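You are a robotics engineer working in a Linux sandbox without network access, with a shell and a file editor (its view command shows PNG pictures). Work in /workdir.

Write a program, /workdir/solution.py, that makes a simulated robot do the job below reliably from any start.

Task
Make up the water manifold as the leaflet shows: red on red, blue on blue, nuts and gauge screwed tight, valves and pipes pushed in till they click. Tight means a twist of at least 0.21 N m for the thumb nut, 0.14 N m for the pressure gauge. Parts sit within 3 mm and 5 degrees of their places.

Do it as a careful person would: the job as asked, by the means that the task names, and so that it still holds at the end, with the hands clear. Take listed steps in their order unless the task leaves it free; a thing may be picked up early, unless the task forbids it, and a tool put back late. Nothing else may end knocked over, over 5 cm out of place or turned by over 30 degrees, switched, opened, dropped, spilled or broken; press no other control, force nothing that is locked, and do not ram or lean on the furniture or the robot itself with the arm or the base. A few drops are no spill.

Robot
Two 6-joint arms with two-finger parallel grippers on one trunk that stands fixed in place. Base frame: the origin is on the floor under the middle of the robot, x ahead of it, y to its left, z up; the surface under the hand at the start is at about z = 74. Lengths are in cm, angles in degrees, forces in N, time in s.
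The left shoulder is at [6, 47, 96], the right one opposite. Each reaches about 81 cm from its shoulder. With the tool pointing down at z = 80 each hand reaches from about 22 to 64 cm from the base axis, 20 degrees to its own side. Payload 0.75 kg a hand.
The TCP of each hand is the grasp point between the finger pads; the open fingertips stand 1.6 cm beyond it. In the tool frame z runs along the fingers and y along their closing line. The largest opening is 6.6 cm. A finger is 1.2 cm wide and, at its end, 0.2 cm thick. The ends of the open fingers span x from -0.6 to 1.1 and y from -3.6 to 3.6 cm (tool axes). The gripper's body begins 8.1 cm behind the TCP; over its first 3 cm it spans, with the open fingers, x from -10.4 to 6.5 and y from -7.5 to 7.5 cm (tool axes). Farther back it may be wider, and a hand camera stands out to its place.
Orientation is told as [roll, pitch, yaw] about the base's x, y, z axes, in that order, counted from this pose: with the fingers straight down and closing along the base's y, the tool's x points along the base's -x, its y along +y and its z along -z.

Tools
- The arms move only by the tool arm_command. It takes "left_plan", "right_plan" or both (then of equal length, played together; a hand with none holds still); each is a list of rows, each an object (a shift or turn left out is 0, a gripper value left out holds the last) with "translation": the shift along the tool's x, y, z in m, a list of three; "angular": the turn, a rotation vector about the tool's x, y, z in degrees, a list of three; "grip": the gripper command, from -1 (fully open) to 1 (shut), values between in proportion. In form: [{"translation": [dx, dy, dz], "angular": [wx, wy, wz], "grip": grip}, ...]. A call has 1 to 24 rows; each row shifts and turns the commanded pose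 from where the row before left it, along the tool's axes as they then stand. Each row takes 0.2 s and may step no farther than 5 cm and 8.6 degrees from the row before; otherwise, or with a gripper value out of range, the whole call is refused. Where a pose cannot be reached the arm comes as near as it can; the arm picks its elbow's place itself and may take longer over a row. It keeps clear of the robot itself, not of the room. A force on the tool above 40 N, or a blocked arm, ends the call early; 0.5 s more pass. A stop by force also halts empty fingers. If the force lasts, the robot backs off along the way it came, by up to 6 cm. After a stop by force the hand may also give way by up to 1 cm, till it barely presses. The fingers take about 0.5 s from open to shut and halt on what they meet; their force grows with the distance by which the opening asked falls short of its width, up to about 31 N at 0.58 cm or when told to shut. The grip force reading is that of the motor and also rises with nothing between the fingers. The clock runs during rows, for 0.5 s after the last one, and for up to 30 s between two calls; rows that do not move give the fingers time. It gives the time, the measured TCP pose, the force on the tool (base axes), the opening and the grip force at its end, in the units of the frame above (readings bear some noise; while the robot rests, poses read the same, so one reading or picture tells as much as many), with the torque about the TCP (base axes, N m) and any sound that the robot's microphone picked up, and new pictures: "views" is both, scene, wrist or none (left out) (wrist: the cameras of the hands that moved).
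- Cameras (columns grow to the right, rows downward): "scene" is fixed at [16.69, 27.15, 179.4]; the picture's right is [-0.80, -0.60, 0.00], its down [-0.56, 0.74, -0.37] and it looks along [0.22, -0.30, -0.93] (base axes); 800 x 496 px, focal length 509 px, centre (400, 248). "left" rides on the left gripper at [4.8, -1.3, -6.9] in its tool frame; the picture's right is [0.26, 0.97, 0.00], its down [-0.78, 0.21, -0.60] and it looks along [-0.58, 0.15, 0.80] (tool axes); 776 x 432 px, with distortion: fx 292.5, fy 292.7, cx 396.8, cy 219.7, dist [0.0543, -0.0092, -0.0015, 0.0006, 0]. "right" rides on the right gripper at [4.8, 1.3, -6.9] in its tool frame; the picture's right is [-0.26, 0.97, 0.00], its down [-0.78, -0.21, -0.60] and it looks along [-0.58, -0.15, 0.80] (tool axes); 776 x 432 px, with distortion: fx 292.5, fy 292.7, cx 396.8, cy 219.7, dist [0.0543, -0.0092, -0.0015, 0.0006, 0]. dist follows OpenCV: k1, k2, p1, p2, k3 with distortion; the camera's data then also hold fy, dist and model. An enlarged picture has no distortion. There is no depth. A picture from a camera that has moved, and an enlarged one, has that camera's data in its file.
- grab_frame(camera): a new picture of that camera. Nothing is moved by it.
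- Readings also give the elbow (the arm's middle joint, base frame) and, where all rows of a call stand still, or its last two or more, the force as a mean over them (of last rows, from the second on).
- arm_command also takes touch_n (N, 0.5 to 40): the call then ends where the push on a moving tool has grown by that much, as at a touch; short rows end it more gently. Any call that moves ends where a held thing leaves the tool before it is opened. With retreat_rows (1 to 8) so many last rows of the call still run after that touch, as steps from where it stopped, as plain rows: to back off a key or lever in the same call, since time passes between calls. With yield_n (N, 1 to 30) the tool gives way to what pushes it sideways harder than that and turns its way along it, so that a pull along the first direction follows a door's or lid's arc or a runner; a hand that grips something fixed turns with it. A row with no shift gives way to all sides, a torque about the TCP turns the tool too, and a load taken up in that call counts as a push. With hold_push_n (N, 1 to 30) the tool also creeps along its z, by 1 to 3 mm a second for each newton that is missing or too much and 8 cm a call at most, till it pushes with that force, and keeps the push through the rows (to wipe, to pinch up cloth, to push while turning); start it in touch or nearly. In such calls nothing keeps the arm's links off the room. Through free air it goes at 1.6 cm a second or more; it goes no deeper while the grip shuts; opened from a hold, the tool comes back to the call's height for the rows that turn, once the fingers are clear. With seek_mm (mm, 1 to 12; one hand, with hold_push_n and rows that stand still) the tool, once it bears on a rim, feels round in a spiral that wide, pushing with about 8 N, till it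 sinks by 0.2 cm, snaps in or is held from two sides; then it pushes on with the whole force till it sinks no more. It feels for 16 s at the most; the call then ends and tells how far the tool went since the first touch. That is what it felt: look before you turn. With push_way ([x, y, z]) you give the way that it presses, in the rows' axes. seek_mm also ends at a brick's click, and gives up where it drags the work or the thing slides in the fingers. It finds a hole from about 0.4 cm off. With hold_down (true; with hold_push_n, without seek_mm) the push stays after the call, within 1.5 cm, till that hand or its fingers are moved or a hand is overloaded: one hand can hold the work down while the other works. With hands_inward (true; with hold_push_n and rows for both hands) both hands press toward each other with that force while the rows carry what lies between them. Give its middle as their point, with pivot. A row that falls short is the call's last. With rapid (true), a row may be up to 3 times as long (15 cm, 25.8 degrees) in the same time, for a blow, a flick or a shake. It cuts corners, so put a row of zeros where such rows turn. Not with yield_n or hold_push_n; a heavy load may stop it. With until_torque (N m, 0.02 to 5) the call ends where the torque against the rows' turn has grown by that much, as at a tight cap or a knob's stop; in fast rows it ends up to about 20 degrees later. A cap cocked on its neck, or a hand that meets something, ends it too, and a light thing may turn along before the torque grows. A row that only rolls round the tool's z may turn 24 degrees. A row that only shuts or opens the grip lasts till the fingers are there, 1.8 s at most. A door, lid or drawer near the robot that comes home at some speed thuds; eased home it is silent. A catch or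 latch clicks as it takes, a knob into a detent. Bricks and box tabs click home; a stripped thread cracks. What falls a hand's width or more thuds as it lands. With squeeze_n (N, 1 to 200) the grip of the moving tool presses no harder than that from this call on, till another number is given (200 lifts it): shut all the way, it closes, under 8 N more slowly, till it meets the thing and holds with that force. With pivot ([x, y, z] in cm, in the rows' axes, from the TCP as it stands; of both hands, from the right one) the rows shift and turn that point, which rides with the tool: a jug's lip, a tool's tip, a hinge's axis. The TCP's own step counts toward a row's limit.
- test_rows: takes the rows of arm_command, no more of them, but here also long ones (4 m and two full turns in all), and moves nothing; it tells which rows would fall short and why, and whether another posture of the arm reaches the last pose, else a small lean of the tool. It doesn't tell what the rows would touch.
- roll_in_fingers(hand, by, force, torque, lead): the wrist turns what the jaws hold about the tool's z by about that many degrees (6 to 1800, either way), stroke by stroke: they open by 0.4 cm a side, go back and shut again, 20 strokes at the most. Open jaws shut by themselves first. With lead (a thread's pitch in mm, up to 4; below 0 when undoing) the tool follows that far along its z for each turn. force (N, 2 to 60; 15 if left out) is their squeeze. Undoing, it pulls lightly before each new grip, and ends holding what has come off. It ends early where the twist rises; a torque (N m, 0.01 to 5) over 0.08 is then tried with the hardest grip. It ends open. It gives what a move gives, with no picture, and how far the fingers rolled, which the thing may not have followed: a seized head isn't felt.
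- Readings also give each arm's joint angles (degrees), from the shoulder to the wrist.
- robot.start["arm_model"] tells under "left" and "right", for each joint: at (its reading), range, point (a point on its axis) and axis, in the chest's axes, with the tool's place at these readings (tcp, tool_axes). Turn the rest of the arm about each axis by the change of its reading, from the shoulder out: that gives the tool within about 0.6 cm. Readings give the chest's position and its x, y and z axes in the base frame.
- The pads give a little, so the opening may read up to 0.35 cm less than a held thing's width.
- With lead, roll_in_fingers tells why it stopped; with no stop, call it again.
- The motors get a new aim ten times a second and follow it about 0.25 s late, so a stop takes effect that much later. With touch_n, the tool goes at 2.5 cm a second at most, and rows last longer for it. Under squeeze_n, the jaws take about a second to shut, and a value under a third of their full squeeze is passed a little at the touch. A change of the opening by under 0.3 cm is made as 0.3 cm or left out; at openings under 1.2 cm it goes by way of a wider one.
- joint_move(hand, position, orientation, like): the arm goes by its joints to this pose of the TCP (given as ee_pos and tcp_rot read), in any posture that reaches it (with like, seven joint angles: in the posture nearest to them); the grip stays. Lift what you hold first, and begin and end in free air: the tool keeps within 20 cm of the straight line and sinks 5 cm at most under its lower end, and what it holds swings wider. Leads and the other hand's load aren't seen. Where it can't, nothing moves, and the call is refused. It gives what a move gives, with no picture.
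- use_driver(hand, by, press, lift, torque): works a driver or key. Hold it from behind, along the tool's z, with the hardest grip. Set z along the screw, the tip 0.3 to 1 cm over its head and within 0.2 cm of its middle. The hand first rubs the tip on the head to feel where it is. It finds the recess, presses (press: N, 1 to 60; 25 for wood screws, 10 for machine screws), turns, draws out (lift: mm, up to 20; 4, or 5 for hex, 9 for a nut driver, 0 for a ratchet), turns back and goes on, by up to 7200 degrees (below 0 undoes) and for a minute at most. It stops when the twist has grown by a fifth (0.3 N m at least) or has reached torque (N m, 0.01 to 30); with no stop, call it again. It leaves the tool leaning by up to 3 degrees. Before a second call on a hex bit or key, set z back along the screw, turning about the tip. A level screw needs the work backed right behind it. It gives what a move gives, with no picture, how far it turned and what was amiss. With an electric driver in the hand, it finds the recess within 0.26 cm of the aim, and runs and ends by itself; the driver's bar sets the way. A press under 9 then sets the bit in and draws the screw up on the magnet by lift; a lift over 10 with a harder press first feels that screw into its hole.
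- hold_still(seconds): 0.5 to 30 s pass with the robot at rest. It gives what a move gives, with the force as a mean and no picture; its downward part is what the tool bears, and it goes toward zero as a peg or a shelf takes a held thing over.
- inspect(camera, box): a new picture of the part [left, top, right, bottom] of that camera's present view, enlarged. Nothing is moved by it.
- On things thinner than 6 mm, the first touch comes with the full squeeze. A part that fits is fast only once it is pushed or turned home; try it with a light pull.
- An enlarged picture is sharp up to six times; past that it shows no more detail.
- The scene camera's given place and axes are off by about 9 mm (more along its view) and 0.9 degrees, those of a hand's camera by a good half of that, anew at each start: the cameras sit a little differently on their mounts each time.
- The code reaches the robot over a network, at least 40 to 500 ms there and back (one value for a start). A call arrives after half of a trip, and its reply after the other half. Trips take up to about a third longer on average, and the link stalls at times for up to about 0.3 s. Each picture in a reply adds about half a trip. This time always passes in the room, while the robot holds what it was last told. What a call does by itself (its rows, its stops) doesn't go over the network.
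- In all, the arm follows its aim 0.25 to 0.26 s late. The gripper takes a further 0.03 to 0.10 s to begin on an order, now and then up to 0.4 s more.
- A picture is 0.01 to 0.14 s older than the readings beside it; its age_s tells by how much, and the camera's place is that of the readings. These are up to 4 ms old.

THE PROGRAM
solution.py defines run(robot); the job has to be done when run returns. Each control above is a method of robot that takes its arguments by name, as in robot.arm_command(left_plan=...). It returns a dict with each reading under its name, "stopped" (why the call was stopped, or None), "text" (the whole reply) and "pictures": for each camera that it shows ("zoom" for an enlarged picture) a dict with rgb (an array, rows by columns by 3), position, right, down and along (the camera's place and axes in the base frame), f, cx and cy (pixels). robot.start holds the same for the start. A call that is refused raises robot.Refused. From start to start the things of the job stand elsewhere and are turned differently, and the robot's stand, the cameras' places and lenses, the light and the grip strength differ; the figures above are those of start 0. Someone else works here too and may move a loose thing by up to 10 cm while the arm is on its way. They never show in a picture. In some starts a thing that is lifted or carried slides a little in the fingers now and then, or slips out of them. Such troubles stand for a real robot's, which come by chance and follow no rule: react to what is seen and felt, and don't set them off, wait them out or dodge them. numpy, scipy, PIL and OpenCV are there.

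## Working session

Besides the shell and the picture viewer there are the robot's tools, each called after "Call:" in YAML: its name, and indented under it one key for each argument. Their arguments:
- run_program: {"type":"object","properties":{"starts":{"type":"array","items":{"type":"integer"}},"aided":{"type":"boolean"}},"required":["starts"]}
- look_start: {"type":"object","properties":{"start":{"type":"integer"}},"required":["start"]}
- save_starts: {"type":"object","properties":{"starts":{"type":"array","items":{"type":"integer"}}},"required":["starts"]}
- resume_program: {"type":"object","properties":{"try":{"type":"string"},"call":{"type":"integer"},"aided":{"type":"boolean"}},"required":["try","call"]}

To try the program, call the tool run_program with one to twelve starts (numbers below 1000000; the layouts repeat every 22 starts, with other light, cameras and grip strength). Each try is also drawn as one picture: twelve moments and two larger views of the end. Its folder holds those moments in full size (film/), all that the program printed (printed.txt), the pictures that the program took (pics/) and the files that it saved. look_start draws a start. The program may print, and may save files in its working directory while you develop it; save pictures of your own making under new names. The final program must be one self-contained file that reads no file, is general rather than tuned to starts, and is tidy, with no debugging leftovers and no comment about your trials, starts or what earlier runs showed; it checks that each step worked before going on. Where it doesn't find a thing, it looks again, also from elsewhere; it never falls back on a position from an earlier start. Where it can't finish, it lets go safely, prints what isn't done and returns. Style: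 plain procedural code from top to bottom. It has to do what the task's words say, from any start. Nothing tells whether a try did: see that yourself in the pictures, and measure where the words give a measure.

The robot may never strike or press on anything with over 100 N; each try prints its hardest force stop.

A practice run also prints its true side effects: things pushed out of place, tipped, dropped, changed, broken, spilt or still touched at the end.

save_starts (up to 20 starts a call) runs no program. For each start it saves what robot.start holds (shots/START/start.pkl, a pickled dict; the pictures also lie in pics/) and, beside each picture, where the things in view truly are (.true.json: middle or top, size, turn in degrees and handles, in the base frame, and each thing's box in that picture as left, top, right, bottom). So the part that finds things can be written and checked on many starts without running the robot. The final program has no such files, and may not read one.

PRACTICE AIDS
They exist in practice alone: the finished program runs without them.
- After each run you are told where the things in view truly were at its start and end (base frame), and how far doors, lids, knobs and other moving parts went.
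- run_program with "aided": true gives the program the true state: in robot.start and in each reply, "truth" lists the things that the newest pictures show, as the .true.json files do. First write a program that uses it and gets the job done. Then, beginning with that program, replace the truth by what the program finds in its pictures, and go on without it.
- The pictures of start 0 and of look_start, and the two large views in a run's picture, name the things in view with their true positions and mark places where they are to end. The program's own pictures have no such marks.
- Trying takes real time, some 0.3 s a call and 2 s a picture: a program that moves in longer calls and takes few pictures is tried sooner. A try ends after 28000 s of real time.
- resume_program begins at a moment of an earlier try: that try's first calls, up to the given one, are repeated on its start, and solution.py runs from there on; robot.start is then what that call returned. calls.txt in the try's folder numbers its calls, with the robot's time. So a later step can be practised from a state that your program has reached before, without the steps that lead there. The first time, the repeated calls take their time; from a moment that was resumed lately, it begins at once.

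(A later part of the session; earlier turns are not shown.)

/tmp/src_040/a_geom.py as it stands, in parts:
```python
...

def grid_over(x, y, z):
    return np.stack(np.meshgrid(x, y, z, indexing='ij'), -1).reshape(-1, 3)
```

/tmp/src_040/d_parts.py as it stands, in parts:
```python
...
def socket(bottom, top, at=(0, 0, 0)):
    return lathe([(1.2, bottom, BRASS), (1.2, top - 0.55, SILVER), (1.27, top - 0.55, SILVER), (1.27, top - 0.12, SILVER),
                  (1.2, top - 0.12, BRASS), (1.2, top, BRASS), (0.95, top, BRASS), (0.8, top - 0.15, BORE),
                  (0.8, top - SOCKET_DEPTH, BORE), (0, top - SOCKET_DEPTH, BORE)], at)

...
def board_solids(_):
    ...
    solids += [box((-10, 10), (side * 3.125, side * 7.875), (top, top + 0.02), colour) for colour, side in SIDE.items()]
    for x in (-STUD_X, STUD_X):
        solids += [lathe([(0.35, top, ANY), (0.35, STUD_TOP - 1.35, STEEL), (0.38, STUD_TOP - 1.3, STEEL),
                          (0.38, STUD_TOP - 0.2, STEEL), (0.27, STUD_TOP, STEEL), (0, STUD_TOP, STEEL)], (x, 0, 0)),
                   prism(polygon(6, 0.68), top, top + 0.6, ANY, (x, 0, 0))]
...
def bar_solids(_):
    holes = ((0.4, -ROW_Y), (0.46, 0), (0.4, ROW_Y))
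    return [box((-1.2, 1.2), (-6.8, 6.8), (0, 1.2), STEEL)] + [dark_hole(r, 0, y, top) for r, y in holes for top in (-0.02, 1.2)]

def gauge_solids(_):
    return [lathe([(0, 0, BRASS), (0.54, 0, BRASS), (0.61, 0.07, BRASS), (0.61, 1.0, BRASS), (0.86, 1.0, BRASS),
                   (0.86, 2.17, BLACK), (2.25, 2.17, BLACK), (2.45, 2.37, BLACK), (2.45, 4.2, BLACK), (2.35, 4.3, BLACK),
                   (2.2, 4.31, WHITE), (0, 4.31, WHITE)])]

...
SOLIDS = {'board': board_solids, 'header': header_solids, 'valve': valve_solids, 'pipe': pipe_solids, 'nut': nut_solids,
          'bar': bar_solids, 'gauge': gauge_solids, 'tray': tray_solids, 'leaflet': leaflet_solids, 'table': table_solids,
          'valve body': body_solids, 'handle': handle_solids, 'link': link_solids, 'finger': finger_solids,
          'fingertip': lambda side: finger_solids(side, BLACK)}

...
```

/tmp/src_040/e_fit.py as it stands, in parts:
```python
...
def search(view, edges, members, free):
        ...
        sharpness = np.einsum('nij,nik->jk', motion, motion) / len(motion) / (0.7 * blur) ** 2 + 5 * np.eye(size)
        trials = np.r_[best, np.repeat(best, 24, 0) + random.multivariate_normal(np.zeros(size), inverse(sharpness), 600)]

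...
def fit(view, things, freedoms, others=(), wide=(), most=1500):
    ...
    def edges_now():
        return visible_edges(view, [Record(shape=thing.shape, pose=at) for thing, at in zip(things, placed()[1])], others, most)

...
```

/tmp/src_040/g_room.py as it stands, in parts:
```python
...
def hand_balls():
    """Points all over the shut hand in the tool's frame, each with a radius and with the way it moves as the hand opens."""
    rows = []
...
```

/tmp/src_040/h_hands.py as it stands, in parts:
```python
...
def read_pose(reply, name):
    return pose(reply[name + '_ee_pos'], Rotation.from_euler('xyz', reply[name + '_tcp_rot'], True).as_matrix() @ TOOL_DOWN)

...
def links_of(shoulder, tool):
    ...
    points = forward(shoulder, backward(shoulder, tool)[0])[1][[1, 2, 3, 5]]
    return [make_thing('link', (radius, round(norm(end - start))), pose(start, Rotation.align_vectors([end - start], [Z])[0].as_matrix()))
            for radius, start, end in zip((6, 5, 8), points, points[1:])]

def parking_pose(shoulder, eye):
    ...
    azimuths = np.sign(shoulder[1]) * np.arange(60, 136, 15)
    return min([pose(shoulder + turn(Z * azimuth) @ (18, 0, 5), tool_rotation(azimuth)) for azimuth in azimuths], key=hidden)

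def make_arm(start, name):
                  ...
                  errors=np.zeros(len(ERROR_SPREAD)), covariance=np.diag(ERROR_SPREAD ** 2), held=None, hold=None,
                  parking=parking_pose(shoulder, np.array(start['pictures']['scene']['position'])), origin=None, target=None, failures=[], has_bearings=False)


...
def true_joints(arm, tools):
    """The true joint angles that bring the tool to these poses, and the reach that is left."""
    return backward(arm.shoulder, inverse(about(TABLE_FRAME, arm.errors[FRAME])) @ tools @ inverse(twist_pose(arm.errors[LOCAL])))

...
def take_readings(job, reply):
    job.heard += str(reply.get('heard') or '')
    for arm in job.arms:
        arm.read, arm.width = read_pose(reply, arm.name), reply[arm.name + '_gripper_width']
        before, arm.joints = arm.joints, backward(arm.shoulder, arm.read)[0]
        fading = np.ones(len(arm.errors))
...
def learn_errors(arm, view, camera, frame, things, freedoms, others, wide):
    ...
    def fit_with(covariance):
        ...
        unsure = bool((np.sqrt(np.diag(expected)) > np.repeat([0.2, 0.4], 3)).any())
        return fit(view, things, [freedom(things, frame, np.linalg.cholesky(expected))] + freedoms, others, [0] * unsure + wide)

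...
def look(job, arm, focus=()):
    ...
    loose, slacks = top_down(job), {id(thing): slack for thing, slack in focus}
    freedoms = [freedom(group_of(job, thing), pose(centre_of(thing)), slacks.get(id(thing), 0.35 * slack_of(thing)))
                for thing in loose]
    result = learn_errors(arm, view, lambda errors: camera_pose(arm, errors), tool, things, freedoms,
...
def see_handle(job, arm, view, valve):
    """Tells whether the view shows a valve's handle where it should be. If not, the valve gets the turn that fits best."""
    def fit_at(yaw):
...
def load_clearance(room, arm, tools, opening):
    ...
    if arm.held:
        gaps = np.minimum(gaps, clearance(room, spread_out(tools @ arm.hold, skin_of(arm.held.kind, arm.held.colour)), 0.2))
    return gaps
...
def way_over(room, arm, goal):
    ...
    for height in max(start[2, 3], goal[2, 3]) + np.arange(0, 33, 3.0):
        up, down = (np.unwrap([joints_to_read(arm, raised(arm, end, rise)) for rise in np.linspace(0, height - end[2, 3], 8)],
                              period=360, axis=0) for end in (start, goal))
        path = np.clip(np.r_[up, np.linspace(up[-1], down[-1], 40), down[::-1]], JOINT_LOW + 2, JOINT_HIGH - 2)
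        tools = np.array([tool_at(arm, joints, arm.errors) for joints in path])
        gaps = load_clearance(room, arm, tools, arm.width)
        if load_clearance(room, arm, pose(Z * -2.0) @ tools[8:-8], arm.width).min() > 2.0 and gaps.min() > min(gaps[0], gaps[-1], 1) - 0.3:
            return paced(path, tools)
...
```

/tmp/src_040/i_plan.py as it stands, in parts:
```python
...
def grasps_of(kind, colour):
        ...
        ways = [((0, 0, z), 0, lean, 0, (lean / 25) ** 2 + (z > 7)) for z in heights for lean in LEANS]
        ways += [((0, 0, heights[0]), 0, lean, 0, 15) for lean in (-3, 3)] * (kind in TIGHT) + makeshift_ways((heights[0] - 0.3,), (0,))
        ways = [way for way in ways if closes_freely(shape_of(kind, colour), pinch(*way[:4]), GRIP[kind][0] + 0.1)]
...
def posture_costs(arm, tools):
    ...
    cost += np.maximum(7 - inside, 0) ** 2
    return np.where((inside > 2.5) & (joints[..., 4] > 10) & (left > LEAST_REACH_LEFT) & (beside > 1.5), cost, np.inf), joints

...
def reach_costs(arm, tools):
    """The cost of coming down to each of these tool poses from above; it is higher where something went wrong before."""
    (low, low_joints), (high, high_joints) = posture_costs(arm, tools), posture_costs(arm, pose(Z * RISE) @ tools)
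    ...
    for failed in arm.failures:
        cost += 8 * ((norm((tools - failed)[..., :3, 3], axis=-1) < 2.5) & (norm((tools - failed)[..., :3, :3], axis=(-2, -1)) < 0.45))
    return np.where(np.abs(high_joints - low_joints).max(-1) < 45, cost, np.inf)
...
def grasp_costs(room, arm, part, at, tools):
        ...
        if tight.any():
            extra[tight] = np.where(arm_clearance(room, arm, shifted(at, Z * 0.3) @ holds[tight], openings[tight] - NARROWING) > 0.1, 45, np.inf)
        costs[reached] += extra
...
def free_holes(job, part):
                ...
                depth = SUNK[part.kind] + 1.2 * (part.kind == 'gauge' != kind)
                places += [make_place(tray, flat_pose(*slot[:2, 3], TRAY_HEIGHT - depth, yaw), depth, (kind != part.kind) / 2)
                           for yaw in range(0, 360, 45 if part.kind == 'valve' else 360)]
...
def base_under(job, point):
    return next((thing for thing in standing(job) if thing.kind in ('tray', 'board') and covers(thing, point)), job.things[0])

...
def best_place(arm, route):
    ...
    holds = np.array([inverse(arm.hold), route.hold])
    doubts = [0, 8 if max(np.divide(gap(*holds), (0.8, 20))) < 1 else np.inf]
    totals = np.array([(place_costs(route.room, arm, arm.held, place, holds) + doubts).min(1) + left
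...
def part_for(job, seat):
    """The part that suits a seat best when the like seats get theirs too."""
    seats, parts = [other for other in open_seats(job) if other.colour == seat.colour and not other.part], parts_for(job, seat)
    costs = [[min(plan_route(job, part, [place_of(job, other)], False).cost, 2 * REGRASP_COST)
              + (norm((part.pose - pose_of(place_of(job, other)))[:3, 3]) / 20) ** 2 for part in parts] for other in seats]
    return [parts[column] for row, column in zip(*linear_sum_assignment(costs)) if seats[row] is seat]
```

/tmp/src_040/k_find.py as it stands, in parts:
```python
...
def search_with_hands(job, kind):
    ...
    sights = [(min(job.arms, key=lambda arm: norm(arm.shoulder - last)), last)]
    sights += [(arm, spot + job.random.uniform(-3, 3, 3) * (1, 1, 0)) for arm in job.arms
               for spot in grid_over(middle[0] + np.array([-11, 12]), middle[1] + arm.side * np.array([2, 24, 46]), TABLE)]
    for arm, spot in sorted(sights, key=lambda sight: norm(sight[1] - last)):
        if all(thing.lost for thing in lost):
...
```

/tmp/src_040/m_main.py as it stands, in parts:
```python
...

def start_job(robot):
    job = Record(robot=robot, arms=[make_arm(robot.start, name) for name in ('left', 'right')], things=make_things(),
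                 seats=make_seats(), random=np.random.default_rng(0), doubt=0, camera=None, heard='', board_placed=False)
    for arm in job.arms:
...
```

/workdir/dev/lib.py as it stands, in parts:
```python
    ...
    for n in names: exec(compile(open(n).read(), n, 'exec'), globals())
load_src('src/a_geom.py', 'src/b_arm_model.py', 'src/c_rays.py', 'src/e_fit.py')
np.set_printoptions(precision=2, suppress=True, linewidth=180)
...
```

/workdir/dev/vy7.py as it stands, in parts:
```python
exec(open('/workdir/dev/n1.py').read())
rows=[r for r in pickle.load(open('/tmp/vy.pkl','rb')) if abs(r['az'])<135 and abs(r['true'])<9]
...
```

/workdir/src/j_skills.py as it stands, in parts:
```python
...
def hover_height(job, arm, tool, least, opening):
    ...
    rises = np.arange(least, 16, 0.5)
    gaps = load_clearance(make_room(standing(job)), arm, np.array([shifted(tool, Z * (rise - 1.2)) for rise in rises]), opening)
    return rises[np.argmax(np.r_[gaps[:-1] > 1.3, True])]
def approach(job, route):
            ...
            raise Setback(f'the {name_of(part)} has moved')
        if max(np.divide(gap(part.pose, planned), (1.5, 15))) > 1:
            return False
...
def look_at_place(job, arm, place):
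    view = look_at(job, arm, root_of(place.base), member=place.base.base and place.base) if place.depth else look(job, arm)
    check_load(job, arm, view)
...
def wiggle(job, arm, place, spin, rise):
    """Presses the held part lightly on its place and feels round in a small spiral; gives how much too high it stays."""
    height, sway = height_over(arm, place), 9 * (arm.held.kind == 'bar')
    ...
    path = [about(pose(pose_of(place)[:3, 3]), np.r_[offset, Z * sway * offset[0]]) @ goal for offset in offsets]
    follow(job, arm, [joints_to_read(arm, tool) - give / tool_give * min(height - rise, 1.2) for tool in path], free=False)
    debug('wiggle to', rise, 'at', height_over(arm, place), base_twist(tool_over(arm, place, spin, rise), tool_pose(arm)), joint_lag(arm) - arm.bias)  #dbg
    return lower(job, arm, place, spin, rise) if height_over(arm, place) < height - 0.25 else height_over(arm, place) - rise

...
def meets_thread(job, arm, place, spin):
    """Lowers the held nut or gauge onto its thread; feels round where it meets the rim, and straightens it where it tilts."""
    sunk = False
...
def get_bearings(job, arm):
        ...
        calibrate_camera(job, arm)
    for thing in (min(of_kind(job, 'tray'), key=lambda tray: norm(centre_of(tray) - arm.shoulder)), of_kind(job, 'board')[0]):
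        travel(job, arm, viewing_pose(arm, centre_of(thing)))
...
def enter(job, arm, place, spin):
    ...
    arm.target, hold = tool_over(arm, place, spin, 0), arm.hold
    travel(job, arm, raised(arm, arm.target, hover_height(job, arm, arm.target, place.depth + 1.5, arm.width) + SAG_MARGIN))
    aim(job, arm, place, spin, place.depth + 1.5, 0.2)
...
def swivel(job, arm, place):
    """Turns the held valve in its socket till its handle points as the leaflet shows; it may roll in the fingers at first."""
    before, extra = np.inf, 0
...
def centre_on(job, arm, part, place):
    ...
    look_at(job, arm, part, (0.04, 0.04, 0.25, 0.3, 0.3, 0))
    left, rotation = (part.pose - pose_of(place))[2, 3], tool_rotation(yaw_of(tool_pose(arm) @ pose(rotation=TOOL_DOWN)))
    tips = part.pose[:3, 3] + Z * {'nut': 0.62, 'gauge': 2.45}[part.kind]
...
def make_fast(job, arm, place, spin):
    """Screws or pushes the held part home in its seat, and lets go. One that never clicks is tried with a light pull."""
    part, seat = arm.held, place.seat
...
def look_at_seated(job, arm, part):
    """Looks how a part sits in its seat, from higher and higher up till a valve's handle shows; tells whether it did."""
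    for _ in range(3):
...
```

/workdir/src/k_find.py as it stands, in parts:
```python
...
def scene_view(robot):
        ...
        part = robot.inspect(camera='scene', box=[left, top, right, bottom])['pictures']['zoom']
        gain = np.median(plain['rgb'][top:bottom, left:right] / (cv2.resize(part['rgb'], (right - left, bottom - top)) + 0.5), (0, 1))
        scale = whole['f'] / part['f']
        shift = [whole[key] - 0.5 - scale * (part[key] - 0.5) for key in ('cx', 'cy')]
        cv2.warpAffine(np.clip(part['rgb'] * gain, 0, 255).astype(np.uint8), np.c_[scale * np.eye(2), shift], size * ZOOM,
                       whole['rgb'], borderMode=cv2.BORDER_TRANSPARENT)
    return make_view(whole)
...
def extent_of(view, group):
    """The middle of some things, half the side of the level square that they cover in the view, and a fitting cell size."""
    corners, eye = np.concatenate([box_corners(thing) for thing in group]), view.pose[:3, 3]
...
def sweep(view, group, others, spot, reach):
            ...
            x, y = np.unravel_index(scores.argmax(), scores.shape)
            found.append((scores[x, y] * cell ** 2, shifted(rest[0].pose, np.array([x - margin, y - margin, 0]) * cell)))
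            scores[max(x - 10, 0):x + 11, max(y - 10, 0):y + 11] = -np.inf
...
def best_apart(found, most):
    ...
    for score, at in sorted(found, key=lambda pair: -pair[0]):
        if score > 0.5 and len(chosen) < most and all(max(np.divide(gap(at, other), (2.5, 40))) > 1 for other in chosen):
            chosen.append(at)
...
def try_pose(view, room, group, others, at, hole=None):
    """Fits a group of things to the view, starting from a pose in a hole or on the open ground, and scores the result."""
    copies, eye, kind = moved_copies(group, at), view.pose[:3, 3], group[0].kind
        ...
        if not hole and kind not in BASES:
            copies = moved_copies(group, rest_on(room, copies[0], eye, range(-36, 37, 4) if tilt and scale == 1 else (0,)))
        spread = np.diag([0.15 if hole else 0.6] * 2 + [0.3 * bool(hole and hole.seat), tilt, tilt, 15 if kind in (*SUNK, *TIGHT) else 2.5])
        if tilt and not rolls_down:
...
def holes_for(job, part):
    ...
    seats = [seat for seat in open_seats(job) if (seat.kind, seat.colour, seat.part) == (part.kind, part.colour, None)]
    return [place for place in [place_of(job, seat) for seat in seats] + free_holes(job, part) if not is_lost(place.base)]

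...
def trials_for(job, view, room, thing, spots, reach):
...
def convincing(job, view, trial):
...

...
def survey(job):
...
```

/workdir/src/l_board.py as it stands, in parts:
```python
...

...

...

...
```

```bash
cd /workdir && python3 - <<'E'
import sys; sys.path.insert(0,'/workdir/dev')
from ed import *
edit('src/d_parts.py',
"    return [box((-1.2, 1.2), (-6.8, 6.8), (0, 1.2), STEEL)] + [dark_hole(r, 0, y, top) for r, y in holes for top in (-0.02, 1.2)]",
"    return [box((-1.2, 1.2), (-6.8, 6.8), (0, 1.2), STEEL),\n            *[dark_hole(radius, 0, y, top) for radius, y in holes for top in (-0.02, 1.2)]]",
"""    return lathe([(1.2, bottom, BRASS), (1.2, top - 0.55, SILVER), (1.27, top - 0.55, SILVER), (1.27, top - 0.12, SILVER),
                  (1.2, top - 0.12, BRASS), (1.2, top, BRASS), (0.95, top, BRASS), (0.8, top - 0.15, BORE),
                  (0.8, top - SOCKET_DEPTH, BORE), (0, top - SOCKET_DEPTH, BORE)], at)""",
"""    return lathe([(1.2, bottom, BRASS), (1.2, top - 0.55, SILVER), (1.27, top - 0.55, SILVER),
                  (1.27, top - 0.12, SILVER), (1.2, top - 0.12, BRASS), (1.2, top, BRASS), (0.95, top, BRASS),
                  (0.8, top - 0.15, BORE), (0.8, top - SOCKET_DEPTH, BORE), (0, top - SOCKET_DEPTH, BORE)], at)""",
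"""(2.45, 4.2, BLACK), (2.35, 4.3, BLACK),
                   (2.2, 4.31, WHITE)""","""(2.45, 4.2, BLACK),
                   (2.35, 4.3, BLACK), (2.2, 4.31, WHITE)""",
"""'leaflet': leaflet_solids, 'table': table_solids,
          'valve body': body_solids, 'handle': handle_solids, 'link': link_solids, 'finger': finger_solids,
          'fingertip'""","""'leaflet': leaflet_solids,
          'table': table_solids, 'valve body': body_solids, 'handle': handle_solids, 'link': link_solids,
          'finger': finger_solids, 'fingertip'""",
"""    for x in (-STUD_X, STUD_X):
        solids += [box((x - 1.06, x + 1.06), (-1.55, 1.55), (0, BLOCK_HEIGHT), colour),
                   lathe([(0.3, BLOCK_HEIGHT, colour), (0.3, 4.6, colour), (0.15, 4.8, colour), (0, 4.8, colour)], (x, 0, 0))]""",
"""    pin = [(0.3, BLOCK_HEIGHT, colour), (0.3, 4.6, colour), (0.15, 4.8, colour), (0, 4.8, colour)]
    for x in (-STUD_X, STUD_X):
        solids += [box((x - 1.06, x + 1.06), (-1.55, 1.55), (0, BLOCK_HEIGHT), colour), lathe(pin, (x, 0, 0))]""")
edit('src/e_fit.py',
"        trials = np.r_[best, np.repeat(best, 24, 0) + random.multivariate_normal(np.zeros(size), inverse(sharpness), 600)]",
"        scatter = random.multivariate_normal(np.zeros(size), inverse(sharpness), 600)\n        trials = np.r_[best, np.repeat(best, 24, 0) + scatter]",
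"        return visible_edges(view, [Record(shape=thing.shape, pose=at) for thing, at in zip(things, placed()[1])], others, most)",
"        moved = [Record(shape=thing.shape, pose=at) for thing, at in zip(things, placed()[1])]\n        return visible_edges(view, moved, others, most)")
edit('src/g_room.py',
"Points all over the shut hand in the tool's frame, each with a radius and with the way it moves as the hand opens.",
"Points all over the shut hand in the tool's frame, each with a radius and the way it moves on opening.")
edit('src/h_hands.py',
"    return pose(reply[name + '_ee_pos'], Rotation.from_euler('xyz', reply[name + '_tcp_rot'], True).as_matrix() @ TOOL_DOWN)",
"    rotation = Rotation.from_euler('xyz', reply[name + '_tcp_rot'], True).as_matrix()\n    return pose(reply[name + '_ee_pos'], rotation @ TOOL_DOWN)",
"    return [make_thing('link', (radius, round(norm(end - start))), pose(start, Rotation.align_vectors([end - start], [Z])[0].as_matrix()))",
"    return [make_thing('link', (radius, round(norm(end - start))),\n                       pose(start, Rotation.align_vectors([end - start], [Z])[0].as_matrix()))",
"    return min([pose(shoulder + turn(Z * azimuth) @ (18, 0, 5), tool_rotation(azimuth)) for azimuth in azimuths], key=hidden)",
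"    tools = [pose(shoulder + turn(Z * azimuth) @ (18, 0, 5), tool_rotation(azimuth)) for azimuth in azimuths]\n    return min(tools, key=hidden)",
"['position'])), origin=None, target=None, failures=[], has_bearings=False)","['position'])),\n                  origin=None, target=None, failures=[], has_bearings=False)",
"    return backward(arm.shoulder, inverse(about(TABLE_FRAME, arm.errors[FRAME])) @ tools @ inverse(twist_pose(arm.errors[LOCAL])))",
"    frame, local = about(TABLE_FRAME, arm.errors[FRAME]), twist_pose(arm.errors[LOCAL])\n    return backward(arm.shoulder, inverse(frame) @ tools @ inverse(local))",
"        return fit(view, things, [freedom(things, frame, np.linalg.cholesky(expected))] + freedoms, others, [0] * unsure + wide)",
"        together = freedom(things, frame, np.linalg.cholesky(expected))\n        return fit(view, things, [together] + freedoms, others, [0] * unsure + wide)",
"Tells whether the view shows a valve's handle where it should be. If not, the valve gets the turn that fits best.",
"Tells whether a valve's handle shows where it should be. If not, the valve gets the turn that fits best.",
"        if load_clearance(room, arm, pose(Z * -2.0) @ tools[8:-8], arm.width).min() > 2.0 and gaps.min() > min(gaps[0], gaps[-1], 1) - 0.3:",
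"        sagging = load_clearance(room, arm, pose(Z * -2.0) @ tools[8:-8], arm.width)\n        if sagging.min() > 2.0 and gaps.min() > min(gaps[0], gaps[-1], 1) - 0.3:",
"        gaps = np.minimum(gaps, clearance(room, spread_out(tools @ arm.hold, skin_of(arm.held.kind, arm.held.colour)), 0.2))",
"        skins = spread_out(tools @ arm.hold, skin_of(arm.held.kind, arm.held.colour))\n        gaps = np.minimum(gaps, clearance(room, skins, 0.2))",
"""        up, down = (np.unwrap([joints_to_read(arm, raised(arm, end, rise)) for rise in np.linspace(0, height - end[2, 3], 8)],
                              period=360, axis=0) for end in (start, goal))""",
"""        up, down = (np.unwrap([joints_to_read(arm, raised(arm, end, rise))
                               for rise in np.linspace(0, height - end[2, 3], 8)], period=360, axis=0)
                    for end in (start, goal))""")
edit('src/i_plan.py',
"        ways += [((0, 0, heights[0]), 0, lean, 0, 15) for lean in (-3, 3)] * (kind in TIGHT) + makeshift_ways((heights[0] - 0.3,), (0,))",
"        ways += [((0, 0, heights[0]), 0, lean, 0, 15) for lean in (-3, 3) if kind in TIGHT]\n        ways += makeshift_ways((heights[0] - 0.3,), (0,))",
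"    return np.where((inside > 2.5) & (joints[..., 4] > 10) & (left > LEAST_REACH_LEFT) & (beside > 1.5), cost, np.inf), joints",
"    possible = (inside > 2.5) & (joints[..., 4] > 10) & (left > LEAST_REACH_LEFT) & (beside > 1.5)\n    return np.where(possible, cost, np.inf), joints",
"The cost of coming down to each of these tool poses from above; it is higher where something went wrong before.",
"The cost of coming down to each of these tool poses; it is higher where something went wrong before.",
"        cost += 8 * ((norm((tools - failed)[..., :3, 3], axis=-1) < 2.5) & (norm((tools - failed)[..., :3, :3], axis=(-2, -1)) < 0.45))",
"        offsets = tools - failed\n        cost += 8 * ((norm(offsets[..., :3, 3], axis=-1) < 2.5) & (norm(offsets[..., :3, :3], axis=(-2, -1)) < 0.45))",
"            extra[tight] = np.where(arm_clearance(room, arm, shifted(at, Z * 0.3) @ holds[tight], openings[tight] - NARROWING) > 0.1, 45, np.inf)",
"            narrow_gaps = arm_clearance(room, arm, shifted(at, Z * 0.3) @ holds[tight], openings[tight] - NARROWING)\n            extra[tight] = np.where(narrow_gaps > 0.1, 45, np.inf)",
"                places += [make_place(tray, flat_pose(*slot[:2, 3], TRAY_HEIGHT - depth, yaw), depth, (kind != part.kind) / 2)",
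"                cost = (kind != part.kind) / 2\n                places += [make_place(tray, flat_pose(*slot[:2, 3], TRAY_HEIGHT - depth, yaw), depth, cost)",
"    return next((thing for thing in standing(job) if thing.kind in ('tray', 'board') and covers(thing, point)), job.things[0])",
"    bases = [thing for thing in standing(job) if thing.kind in ('tray', 'board') and covers(thing, point)]\n    return (bases + of_kind(job, 'table'))[0]",
"    seats, parts = [other for other in open_seats(job) if other.colour == seat.colour and not other.part], parts_for(job, seat)",
"    seats = [other for other in open_seats(job) if other.colour == seat.colour and not other.part]\n    parts = parts_for(job, seat)",
"""              + (norm((part.pose - pose_of(place_of(job, other)))[:3, 3]) / 20) ** 2 for part in parts] for other in seats]""",
"""              + (norm((part.pose - pose_of(place_of(job, other)))[:3, 3]) / 20) ** 2 for part in parts]
             for other in seats]""")
edit('src/j_skills.py',
"    gaps = load_clearance(make_room(standing(job)), arm, np.array([shifted(tool, Z * (rise - 1.2)) for rise in rises]), opening)",
"    tools = np.array([shifted(tool, Z * (rise - 1.2)) for rise in rises])\n    gaps = load_clearance(make_room(standing(job)), arm, tools, opening)",
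"    view = look_at(job, arm, root_of(place.base), member=place.base.base and place.base) if place.depth else look(job, arm)",
"    member = place.base.base and place.base\n    view = look_at(job, arm, root_of(place.base), member=member) if place.depth else look(job, arm)",
"Presses the held part lightly on its place and feels round in a small spiral; gives how much too high it stays.",
"Presses the held part lightly on its place and feels round in a spiral; gives how much too high it stays.",
"    follow(job, arm, [joints_to_read(arm, tool) - give / tool_give * min(height - rise, 1.2) for tool in path], free=False)",
"    pressing = give / tool_give * min(height - rise, 1.2)\n    follow(job, arm, [joints_to_read(arm, tool) - pressing for tool in path], free=False)",
"    return lower(job, arm, place, spin, rise) if height_over(arm, place) < height - 0.25 else height_over(arm, place) - rise",
"    if height_over(arm, place) < height - 0.25:\n        return lower(job, arm, place, spin, rise)\n    return height_over(arm, place) - rise",
"Lowers the held nut or gauge onto its thread; feels round where it meets the rim, and straightens it where it tilts.",
"Lowers the held nut or gauge onto its thread; feels round on the rim, and straightens it where it tilts.",
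"    for thing in (min(of_kind(job, 'tray'), key=lambda tray: norm(centre_of(tray) - arm.shoulder)), of_kind(job, 'board')[0]):",
"    own_tray = min(of_kind(job, 'tray'), key=lambda tray: norm(centre_of(tray) - arm.shoulder))\n    for thing in [own_tray] + of_kind(job, 'board'):",
"    travel(job, arm, raised(arm, arm.target, hover_height(job, arm, arm.target, place.depth + 1.5, arm.width) + SAG_MARGIN))",
"    rise = hover_height(job, arm, arm.target, place.depth + 1.5, arm.width)\n    travel(job, arm, raised(arm, arm.target, rise + SAG_MARGIN))",
"Turns the held valve in its socket till its handle points as the leaflet shows; it may roll in the fingers at first.",
"Turns the held valve in its socket till its handle points as the leaflet shows; it may roll in the fingers.",
"    left, rotation = (part.pose - pose_of(place))[2, 3], tool_rotation(yaw_of(tool_pose(arm) @ pose(rotation=TOOL_DOWN)))",
"    left = (part.pose - pose_of(place))[2, 3]\n    rotation = tool_rotation(yaw_of(tool_pose(arm) @ pose(rotation=TOOL_DOWN)))",
"Screws or pushes the held part home in its seat, and lets go. One that never clicks is tried with a light pull.",
"Screws or pushes the held part home, and lets go. One that never clicks is tried with a light pull.",
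"Looks how a part sits in its seat, from higher and higher up till a valve's handle shows; tells whether it did.",
"Looks how a part sits in its seat, from ever higher up till a valve's handle shows; tells whether it did.")
edit('src/k_find.py',
"""        gain = np.median(plain['rgb'][top:bottom, left:right] / (cv2.resize(part['rgb'], (right - left, bottom - top)) + 0.5), (0, 1))""",
"""        shrunk = cv2.resize(part['rgb'], (right - left, bottom - top))
        gain = np.median(plain['rgb'][top:bottom, left:right] / (shrunk + 0.5), (0, 1))""",
"""shift], size * ZOOM,
                       whole['rgb'],""","""shift],
                       size * ZOOM, whole['rgb'],""",
"The middle of some things, half the side of the level square that they cover in the view, and a fitting cell size.",
"The middle of some things, half the side of the level square that they cover in the view, and a cell size.",
"            found.append((scores[x, y] * cell ** 2, shifted(rest[0].pose, np.array([x - margin, y - margin, 0]) * cell)))",
"            shift = np.array([x - margin, y - margin, 0]) * cell\n            found.append((scores[x, y] * cell ** 2, shifted(rest[0].pose, shift)))",
"        if score > 0.5 and len(chosen) < most and all(max(np.divide(gap(at, other), (2.5, 40))) > 1 for other in chosen):",
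"        if score > 0.5 and len(chosen) < most and all(differ(at, other, 2.5, 40) for other in chosen):",
"Fits a group of things to the view, starting from a pose in a hole or on the open ground, and scores the result.",
"Fits a group of things to the view, from a pose in a hole or on the open ground, and scores the result.",
"            copies = moved_copies(group, rest_on(room, copies[0], eye, range(-36, 37, 4) if tilt and scale == 1 else (0,)))",
"            tilts = range(-36, 37, 4) if tilt and scale == 1 else (0,)\n            copies = moved_copies(group, rest_on(room, copies[0], eye, tilts))",
"        spread = np.diag([0.15 if hole else 0.6] * 2 + [0.3 * bool(hole and hole.seat), tilt, tilt, 15 if kind in (*SUNK, *TIGHT) else 2.5])",
"        aside, yaw = 0.15 if hole else 0.6, 15 if kind in (*SUNK, *TIGHT) else 2.5\n        spread = np.diag([aside, aside, 0.3 * bool(hole and hole.seat), tilt, tilt, yaw])",
"    return [place for place in [place_of(job, seat) for seat in seats] + free_holes(job, part) if not is_lost(place.base)]",
"    places = [place_of(job, seat) for seat in seats] + free_holes(job, part)\n    return [place for place in places if not is_lost(place.base)]",
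"The likeliest poses of a lost thing in a view. A tray is known by its parts, but for those that often lie beside it.",
"The likeliest poses of a lost thing. A tray is known by its parts, but for those that may lie beside it.",
"    for coarse in best_apart([pair for spot in spots for pair in sweep(view, group, known, spot, reach)], 2 * len(lost) + 1):",
"    swept = [pair for spot in spots for pair in sweep(view, group, known, spot, reach)]\n    for coarse in best_apart(swept, 2 * len(lost) + 1):",
"Whether a trial explains enough of the view, better than the same part in the other colour, and lies on the table.",
"Whether a trial lies on the table and explains the view well, and better than it would in the other colour.",
"    return trial.share > 0.57 and trial.gain > max([0.1 * trial.area, 1.5] + rivals) and trial.area > 25 * (found.kind == 'bar')",
"    least_gain = max([0.1 * trial.area, 1.5] + rivals)\n    return trial.share > 0.57 and trial.gain > least_gain and trial.area > 25 * (found.kind == 'bar')",
"        best = max(trials, key=lambda trial: trial.gain * (trial.share + 0.3 + 0.1 * bool(trial.hole) + 0.25 * trial.upright))",
"            trial.score = trial.gain * (trial.share + 0.3 + 0.1 * bool(trial.hole) + 0.25 * trial.upright)\n        best = max(trials, key=lambda trial: trial.score)",
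"Fits the scene camera and all things to the view together; gives the share of each thing's edges that was found.",
"Fits the scene camera and all things to the view together; gives the share of edges found for each thing.",
"    freedoms = [freedom(group_of(job, thing), pose(centre_of(thing)), slack_of(thing) * (1, 1, 0, 1, 1, 1) * (6 if thing.kind in BASES else 0.5))\n                for thing in loose]",
"    freedoms = [freedom(group_of(job, thing), pose(centre_of(thing)),\n                        slack_of(thing) * (1, 1, 0, 1, 1, 1) * (6 if thing.kind in BASES else 0.5)) for thing in loose]",
"    result = fit(view, things, [freedom(things, view.pose, (0.5, 0.5, 0.9, 0.6, 0.6, 0.6))] + freedoms, view.hiding, wide, 4000)",
"    together = freedom(things, view.pose, (0.5, 0.5, 0.9, 0.6, 0.6, 0.6))\n    result = fit(view, things, [together] + freedoms, view.hiding, wide, 4000)",
"Finds everything with the scene camera, while the arms are parked. Now and then lost parts are left to the hand cameras.",
"Finds everything with the scene camera. After two setbacks in a row, lost parts are left to the hand cameras.",
"Looks for lost parts of a kind with the hand cameras till one is found: where one was last, then farther and farther off.",
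"Looks for a lost part of a kind with the hand cameras: where it was last, then farther and farther off.")
edit('src/l_board.py',
"    placing = grasps.costs[clear] + [[place_costs(None, arm, part, place, holds).min(0) for arm in job.arms] for place in places]",
"    placing = grasps.costs[clear] + [[place_costs(None, arm, part, place, holds).min(0) for arm in job.arms]\n                                     for place in places]",
"    fetching = np.min(picks + [np.full(placing.shape[1:], REGRASP_COST * (1.5 if seat.kind in ('valve', 'pipe') else 4))], 0)",
"    regrasping = np.full(placing.shape[1:], REGRASP_COST * (1.5 if seat.kind in ('valve', 'pipe') else 4))",
"    costs = (placing + fetching).min((1, 2))\n    return np.minimum(costs + (placing[..., can_screw(holds)].min((1, 2)) if seat.kind in TIGHT else 0), OUT_OF_REACH_COST)",
"    carrying = (placing + np.min(picks + [regrasping], 0)).min((1, 2))\n    screwing = placing[..., can_screw(holds)].min((1, 2)) if seat.kind in TIGHT else 0\n    return np.minimum(carrying + screwing, OUT_OF_REACH_COST)",
"The moves between the lattice's poses that a hand on one pocket can make, with taking and leaving it: from, to, costs.",
"The moves on the lattice that a hand on one pocket can make, with taking and leaving it: from, to, costs.",
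"    cells, awkward, held = np.indices(shape).reshape(3, -1).T, pocket_costs(job, poses), np.arange(len(POCKETS) * len(poses))",
"    cells, held = np.indices(shape).reshape(3, -1).T, np.arange(len(POCKETS) * len(poses))\n    awkward = pocket_costs(job, poses)",
"        twist = np.abs(move[2] - np.cross(levers[starts] + levers[ends], move)[..., 2] / 2 / FRICTION_RADIUS) / norm(move)",
"        trailing = np.cross(levers[starts] + levers[ends], move)[..., 2] / 2 / FRICTION_RADIUS\n        twist = np.abs(move[2] - trailing) / norm(move)",
"For a lattice of board poses, held at each pocket or free: the cost left to a good working place, and the next node.",
"For a lattice of board poses, held at a pocket or free: the cost left to a good place, and the next node.",
"    final = interpn(samples, costs.reshape(4, 3, -1), states, bounds_error=False, fill_value=1e4) + crowding_costs(job, poses)",
"    final = interpn(samples, costs.reshape(4, 3, -1), states, bounds_error=False, fill_value=1e4)\n    final += crowding_costs(job, poses)",
"    left, onward = dijkstra(csr_matrix((weights, (ends, starts)), (goal + 1, goal + 1)), True, goal, return_predecessors=True)",
"    graph = csr_matrix((weights, (ends, starts)), (goal + 1, goal + 1))\n    left, onward = dijkstra(graph, True, goal, return_predecessors=True)",
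"The cost that is left with a hold on this pocket, the board's way to its place, and the part of it that is for this hold.",
"The cost left with a hold on this pocket, the board's way to its place, and the stretch of it for this hold.",
"""            and (np.abs(spread_out(inverse(path), box_corners(thing)))[..., :2] < board.shape.high[:2] + 2.5).all(-1).any()]""",
"""            and (np.abs(spread_out(inverse(path), box_corners(thing)))[..., :2] < swept).all(-1).any()]""",
'''    """The loose parts that the board would run into."""\n''','''    """The loose parts that the board would run into."""\n    swept = board.shape.high[:2] + 2.5\n''',
"        reply = follow(job, arm, np.concatenate([np.linspace(a, b, 3)[1:] for a, b in zip(stations, stations[1:])]), free=False)",
"        rows = np.concatenate([np.linspace(a, b, 3)[1:] for a, b in zip(stations, stations[1:])])\n        reply = follow(job, arm, rows, free=False)",
"""            options.append(Record(cost=left + totals.min(), part=board, arm=arm, hold=grasps.tools[near][totals.argmin()],
                                  spin=np.eye(4), room=room, pocket=pocket, path=path, stretch=stretch))""",
"""            options.append(Record(cost=left + totals.min(), hold=grasps.tools[near][totals.argmin()], part=board,
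                                  arm=arm, spin=np.eye(4), room=room, pocket=pocket, path=path, stretch=stretch))""",
"Moves the part that is easiest to move into a hole of a tray, or on top of one; tells whether one could be moved.",
"Moves the easiest of these parts into a hole of a tray, or on top of one; tells whether one could be moved.",
"        places = free_holes(job, part) or [place for place in flat_rests(job, room_without(job, part), part) if place.base.kind == 'tray']",
"        places = free_holes(job, part)\n        if not places:\n            places = [place for place in flat_rests(job, room_without(job, part), part) if place.base.kind == 'tray']")
edit('src/m_main.py',
"    choice = best_place(arm, Record(room=room, hold=inverse(arm.hold), places=places, left=[place.cost for place in places]))\n    place, spin = choice or (arm.origin, np.eye(4))",
"    route = Record(room=room, hold=inverse(arm.hold), places=places, left=[place.cost for place in places])\n    place, spin = best_place(arm, route) or (arm.origin, np.eye(4))",
"        take_readings(job, robot.joint_move(hand=arm.name, position=arm.command[:3, 3].tolist(), orientation=angles.tolist()))",
"        reply = robot.joint_move(hand=arm.name, position=arm.command[:3, 3].tolist(), orientation=angles.tolist())\n        take_readings(job, reply)")
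edit('src/a_geom.py',"def grid_over(","def differ(a, b, distance, angle):\n    \"\"\"Whether two poses lie farther apart than this distance or this angle.\"\"\"\n    return max(np.divide(gap(a, b), (distance, angle))) > 1\n\n\ndef grid_over(")
edit('src/i_plan.py',"    doubts = [0, 8 if max(np.divide(gap(*holds), (0.8, 20))) < 1 else np.inf]","    doubts = [0, np.inf if differ(*holds, 0.8, 20) else 8]")
edit('src/j_skills.py',"        if max(np.divide(gap(part.pose, planned), (1.5, 15))) > 1:","        if differ(part.pose, planned, 1.5, 15):")
edit('src/l_board.py',"max(np.divide(gap(hold, route.hold), (0.9, 14))) > 1:","differ(hold, route.hold, 0.9, 14):")
E
cat > dev/wrapl.py <<'E'
import tokenize, io, ast, glob
for f in sorted(glob.glob('/workdir/src/*.py')):
    s=open(f).read(); before=ast.dump(ast.parse(s)); L=s.split('\n'); cands={}; stack=[]; prev=None
    for t in tokenize.generate_tokens(io.StringIO(s).readline):
        if stack and prev and prev.end[0]==t.start[0] and t.type!=tokenize.NL:
            if prev.string==',' or t.string in ('for','if','and','or','+'):
                cands.setdefault(t.start[0]-1,[]).append((len(stack),{'for':0,'if':1,'+':3}.get(t.string,2),-t.start[1],stack[-1]))
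        if t.type==tokenize.OP and t.string in '([{': stack.append(t.end[1])
        if t.type==tokenize.OP and t.string in ')]}': stack.pop()
        prev=t
    for i,l in enumerate(L):
        if len(l)>120 and '#dbg' not in l:
            ok=[c for c in sorted(cands.get(i,[])) if -c[2]<=121 and c[3]+len(l)+c[2]<=120]
            if not ok: print('HAND',f[-12:],i+1,l); continue
            c=ok[0]; L[i]=l[:-c[2]].rstrip()+'\n'+' '*c[3]+l[-c[2]:]; print(L[i])
    s='\n'.join(L); assert ast.dump(ast.parse(s))==before; open(f,'w').write(s)
E
python3 dev/wrapl.py
```

```text
    return [lathe([(0, 0, colour), (0.75, 0, colour), (0.75, 8.86, WHITE), (0.92, 8.86, WHITE), (0.92, 10, WHITE),
                   (0, 10, WHITE)])]
    x, y, z = (np.clip(cells[..., axis].astype(int), 0, size - 1)
               for axis, size in enumerate(np.roll(room.beside.shape, -1)))
        rows += [(x, side * y, z, max(0, -0.05 * z), side / 2) for x in np.linspace(x0, x1, 4) for y in (inner, outer)
                 for side in (-1, 1)]
        rows += [(*point, 0.8, 0)
                 for point in product(*axes) if any(value in axis[[0, -1]] for value, axis in zip(point, axes))]
    return [member for thing in standing(job) if thing.base is None
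            for member in group_of(job, thing) if member.kind != 'table']
                          fingers_of(arm, tool) + [arm.held] * bool(arm.held),
                          [1 + index_of(loose, thing) for thing, _ in focus])
        return fit(view, copy, [freedom(copy, tool @ pose(PAD), slack * spread)], standing(job) + fingers_of(arm, tool),
                   [0])
    spread = np.c_[np.diag([0.15, 0.03, 0.15, 0.5, 2.5, 0.5]),
                   np.r_[0, 0, 0, 2.5 * arm.hold[:3, :3] @ GRIP[part.kind][2]]]
              for z in (5.9, 6.8) for azimuth in np.arange(0, 360, 22.5)
              for lean in LEANS[1:-1] if abs(wrap(azimuth, 180)) > 40]
        ways += [((0, -side * FACES[kind][1], FACES[kind][2]), 0, 0, side * 90, 2 * MAKESHIFT_COST)
                 for side in (-1, 1) if kind in FACES]
    picks = np.array([grasp_costs(room, arm, part, part.pose, grasps.spins[:, None] @ grasps.tools)
                      for arm in job.arms])
    pipes = [seat('pipe', valve.colour, *valve.at[:2, 3], PORT_TOP + VALVE_TOP - SUNK['valve'] - 2.3, 2.3, valve)
             for valve in valves]
    return [part
            for part in standing(job) if (part.kind, part.colour) == (seat.kind, seat.colour) and part.seat is None]
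    return [part for part in standing(job)
            if part.kind in RESTS and not part.depth and clearance(make_room([part]), points) <= 0]
    whole = dict(plain, dist=None, rgb=cv2.resize(plain['rgb'], size * ZOOM),
                 **{key: ZOOM * plain[key] for key in ('f', 'cx', 'cy')})
    wide = [1 + index
            for index, thing in enumerate(loose) if thing.kind in ('board', 'tray') and job.camera is not None]
               for spot in grid_over(middle[0] + np.array([-11, 12]), middle[1] + arm.side * np.array([2, 24, 46]),
                                     TABLE)]
    moves = [(free, held, REGRIP_COST / 2 + np.minimum(awkward.T.ravel(), 1e4)),
             (held, free, np.full(len(held), REGRIP_COST / 2))]
    axes = [corner[0] + np.arange(5.5, 38.5, LATTICE[0]), corner[1] + np.arange(-12.5, 13, LATTICE[1]),
            np.arange(-180, 180, LATTICE[2])]
    samples = [corner[0] + np.array([8, 10.5, 13, 15.5]), corner[1] + np.array([-2.5, 0, 2.5]),
               np.arange(-180, 181, 15)]
            totals += sum(0.15 * grasp_costs(room, arm, board, at, grasps.tools[near])
                          for at in (board.pose, stretch[0]))
        path = list(takewhile(lambda at: np.isfinite(grasp_costs(route.room, arm, board, at, route.hold[None])[0]),
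                              stretch))
                 seats=make_seats(), random=np.random.default_rng(0), doubt=0, camera=None, heard='',
                 board_placed=False)
```

```bash
cd /workdir && python3 - <<'E'
import sys; sys.path.insert(0,'/workdir/dev')
from ed import *
edit('src/g_room.py',"""        rows += [(*point, 0.8, 0)
                 for point in product(*axes) if any(""","""        rows += [(*point, 0.8, 0) for point in product(*axes)
                 if any(""",
"""side / 2) for x in np.linspace(x0, x1, 4) for y in (inner, outer)
                 for side""","""side / 2)
                 for x in np.linspace(x0, x1, 4) for y in (inner, outer) for side""")
edit('src/h_hands.py',"""        return fit(view, copy, [freedom(copy, tool @ pose(PAD), slack * spread)], standing(job) + fingers_of(arm, tool),
                   [0])

    tool, part = tool_pose(arm), arm.held
""","""        return fit(view, copy, [freedom(copy, tool @ pose(PAD), slack * spread)], others, [0])

    tool, part = tool_pose(arm), arm.held
    others = standing(job) + fingers_of(arm, tool)
""")
edit('src/i_plan.py',"""    return [part
            for part in standing(job) if (part""","""    return [part for part in standing(job)
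            if (part""")
edit('src/k_find.py',"""    wide = [1 + index
            for index, thing in enumerate(loose) if""","""    wide = [1 + index for index, thing in enumerate(loose)
            if""",
"""    sights += [(arm, spot + job.random.uniform(-3, 3, 3) * (1, 1, 0)) for arm in job.arms
               for spot in grid_over(middle[0] + np.array([-11, 12]), middle[1] + arm.side * np.array([2, 24, 46]),
                                     TABLE)]""",
"""    for arm in job.arms:
        spots = grid_over(middle[0] + np.array([-11, 12]), middle[1] + arm.side * np.array([2, 24, 46]), TABLE)
        sights += [(arm, spot + job.random.uniform(-3, 3, 3) * (1, 1, 0)) for spot in spots]""",
"After two setbacks in a row, lost parts","At every third try, lost parts")
edit('src/m_main.py',"""                 seats=make_seats(), random=np.random.default_rng(0), doubt=0, camera=None, heard='',
                 board_placed=False)""","""                 seats=make_seats(), random=np.random.default_rng(0), camera=None, heard='', board_placed=False,
                 doubt=0)""",
"def start_job(robot):\n",'def start_job(robot):\n    """Parks the arms and gives the job\'s state. Its doubt grows with each setback and makes the plans vary."""\n')
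E
cat > dev/final.sh <<'E'
#!/bin/bash
cd /workdir; cat src/*.py | grep -v "#dbg" > /tmp/final.py
python3 - <<'P'
import ast, builtins, symtable, re
s=open('/tmp/final.py').read().rstrip()+'\n'
open('/workdir/solution.py','w').write(s)
tree=ast.parse(s); top=symtable.symtable(s,'s','exec')
defined={x.get_name() for x in top.get_symbols() if x.is_assigned() or x.is_imported()}
used=set()
def walk(t):
    for x in t.get_symbols():
        if x.is_referenced() and (x.is_global() or t is top): used.add(x.get_name())
    for c in t.get_children(): walk(c)
walk(top)
print('undefined',used-defined-set(dir(builtins))); print('unused',defined-used-{'run'})
for f in ast.walk(tree):
    if isinstance(f,ast.FunctionDef):
        st={n.id for n in ast.walk(f) if isinstance(n,ast.Name) and isinstance(n.ctx,ast.Store)}|{a.arg for a in f.args.args}
        ld={n.id for n in ast.walk(f) if isinstance(n,ast.Name) and isinstance(n.ctx,ast.Load)}
        if st-ld-{'_'}: print('unused local',f.name,st-ld-{'_'})
print(len(s.split('\n')),'lines, longest',max(map(len,s.split('\n'))),'blank runs',len(re.findall(r'\n\n\n\n',s)),re.findall(r'\b(?:open|debug|say|snap|pickle|truth)\(',s))
P
E
chmod +x dev/final.sh; dev/final.sh; grep -n "^# ---" -B3 solution.py | head -30
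```

```text
undefined set()
unused set()
unused local screw_down {'stroke'}
2718 lines, longest 120 blank runs 0 []
17-from scipy.spatial import ConvexHull
18-from scipy.spatial.transform import Rotation
19-
20:# ---------------------------------------------------------------- poses
--
96-    return np.stack(np.meshgrid(x, y, z, indexing='ij'), -1).reshape(-1, 3)
97-
98-
99:# ---------------------------------------------------------------- the arm's geometry
--
148-    return pose(matrix[:3, 3] + twist[:3], turn(twist[3:]) @ matrix[:3, :3])
149-
150-
151:# ---------------------------------------------------------------- solid models
--
269-    return apply(thing.pose, rows[:, :3]), rows[:, 3:] @ thing.pose[:3, :3].T
270-
271-
272:# ---------------------------------------------------------------- the kit and the hand
--
474-    return [thing for thing in things if not any(thing is other for other in left_out)]
475-
476-
477:# ---------------------------------------------------------------- fitting models to pictures
--
693-                  covariance=spread @ inverse(normal)[parts[0], parts[0]] @ spread.T)
694-
695-
696:# ---------------------------------------------------------------- free space
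--
```

```bash
cd /workdir && cat dev/t4.py | head -30; cat dev/sv2.py | head -40
```

```text
exec(open('/workdir/dev/lib2.py').read())
if '-v' not in sys.argv: debug=lambda *a:None
say=lambda *a:print(*map(fmt,a))
def state(p):
    return load_state(Record(),p.replace(':','/state_')+'.pkl')
def why(job,part):
    room,g=room_without(job,part),grasps_of(part.kind,part.colour)
    holds=(g.spins[:,None]@g.tools).reshape(-1,4,4); tools=part.pose@holds
    print(name_of(part),part.pose[:3,3],'axis',part.pose[:3,2],'y',part.pose[:3,1])
    for arm in job.arms:
        j,left=true_joints(arm,tools); r=reach_costs(arm,tools); c=grasp_costs(room,arm,part,part.pose,holds)
        gaps=arm_clearance(room,arm,tools,opening_for(part.kind,holds)); own=own_clearance(part,part.pose,holds)
        print(' ',arm.name,'dist %.1f'%norm((centre_of(part)-arm.shoulder)[:2]),'az %.0f'%azimuth_of(centre_of(part)-arm.shoulder),'axis az %.0f'%azimuth_of(part.pose[:3,2]),'n',len(holds),'reachable',np.isfinite(r).sum(),'clear',((gaps>.1)&(own>.03)).sum(),'both',np.isfinite(c).sum(), 'best left of clear',left[(gaps>.1)&(own>.03)].max(initial=-99).round(1))
        for i in np.argsort(c)[:4]:
            if np.isfinite(c[i]): print('    cost',c[i].round(1),'lean',angle_between(tools[i][:3,2],-Z).round(),'pad',apply(holds[i],PAD),'left',left[i].round(1))
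exec(open('/workdir/dev/sv.py').read())
def debug(*a):
    if a[0]=='scene fit': print('%.2f'%a[1],end=' ')
    if a[0]=='trial' and (a[2] or '-v' in sys.argv): print(a[1]+'?'*(not a[2]),'%.0f/%.0f %.2f'%(a[4],a[5],a[6]), '' if a[1].split()[-1] in BASES and '-v' not in sys.argv else a[7][:2].round(),end='| ')
ims=[];VIEW=[0];_cp=check_places
def check_places(job,view): VIEW[0]=view; _cp(job,view)
for run in [a for a in sys.argv[1:] if a[0]!='-']:
    log=pickle.load(open(f'runs/{run}/log.pkl','rb'))
    arms=[Record(shoulder=None,read=read_pose(log[1][2],n),held=None,name=n) for n in ('left','right')]
    sts=glob.glob(f'runs/{run}/state_*.pkl')
    if sts: sh=[a.shoulder for a in pickle.load(open(sts[0],'rb')).arms]
    else:
        st=pickle.load(open(f'shots/{run.split("start")[1]}/start.pkl','rb')) if os.path.exists(f'shots/{run.split("start")[1]}') else pickle.load(open('shots/0/start.pkl','rb'))
        sh=[np.add(st['chest position'],st['arm_model'][n]['point'][1]) for n in ('left','right')]
    for a,s in zip(arms,sh): a.shoulder=s
    job=Record(things=make_things(),arms=arms,seats=make_seats(),camera=None,robot=Replay(run,12),doubt=0)
    print(run[4:],end=' ')
    try: survey(job)
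    except Setback as e: print(e)
    if '-p' in sys.argv: ims.append(overlay(VIEW[0],standing(job)[1:],job.things[:1]+VIEW[0].hiding)[200:,:1600])
    print('LOST',[name_of(t) for t in job.things if t.lost],flush=True)
if ims: sheet(ims,2,900,730)
```

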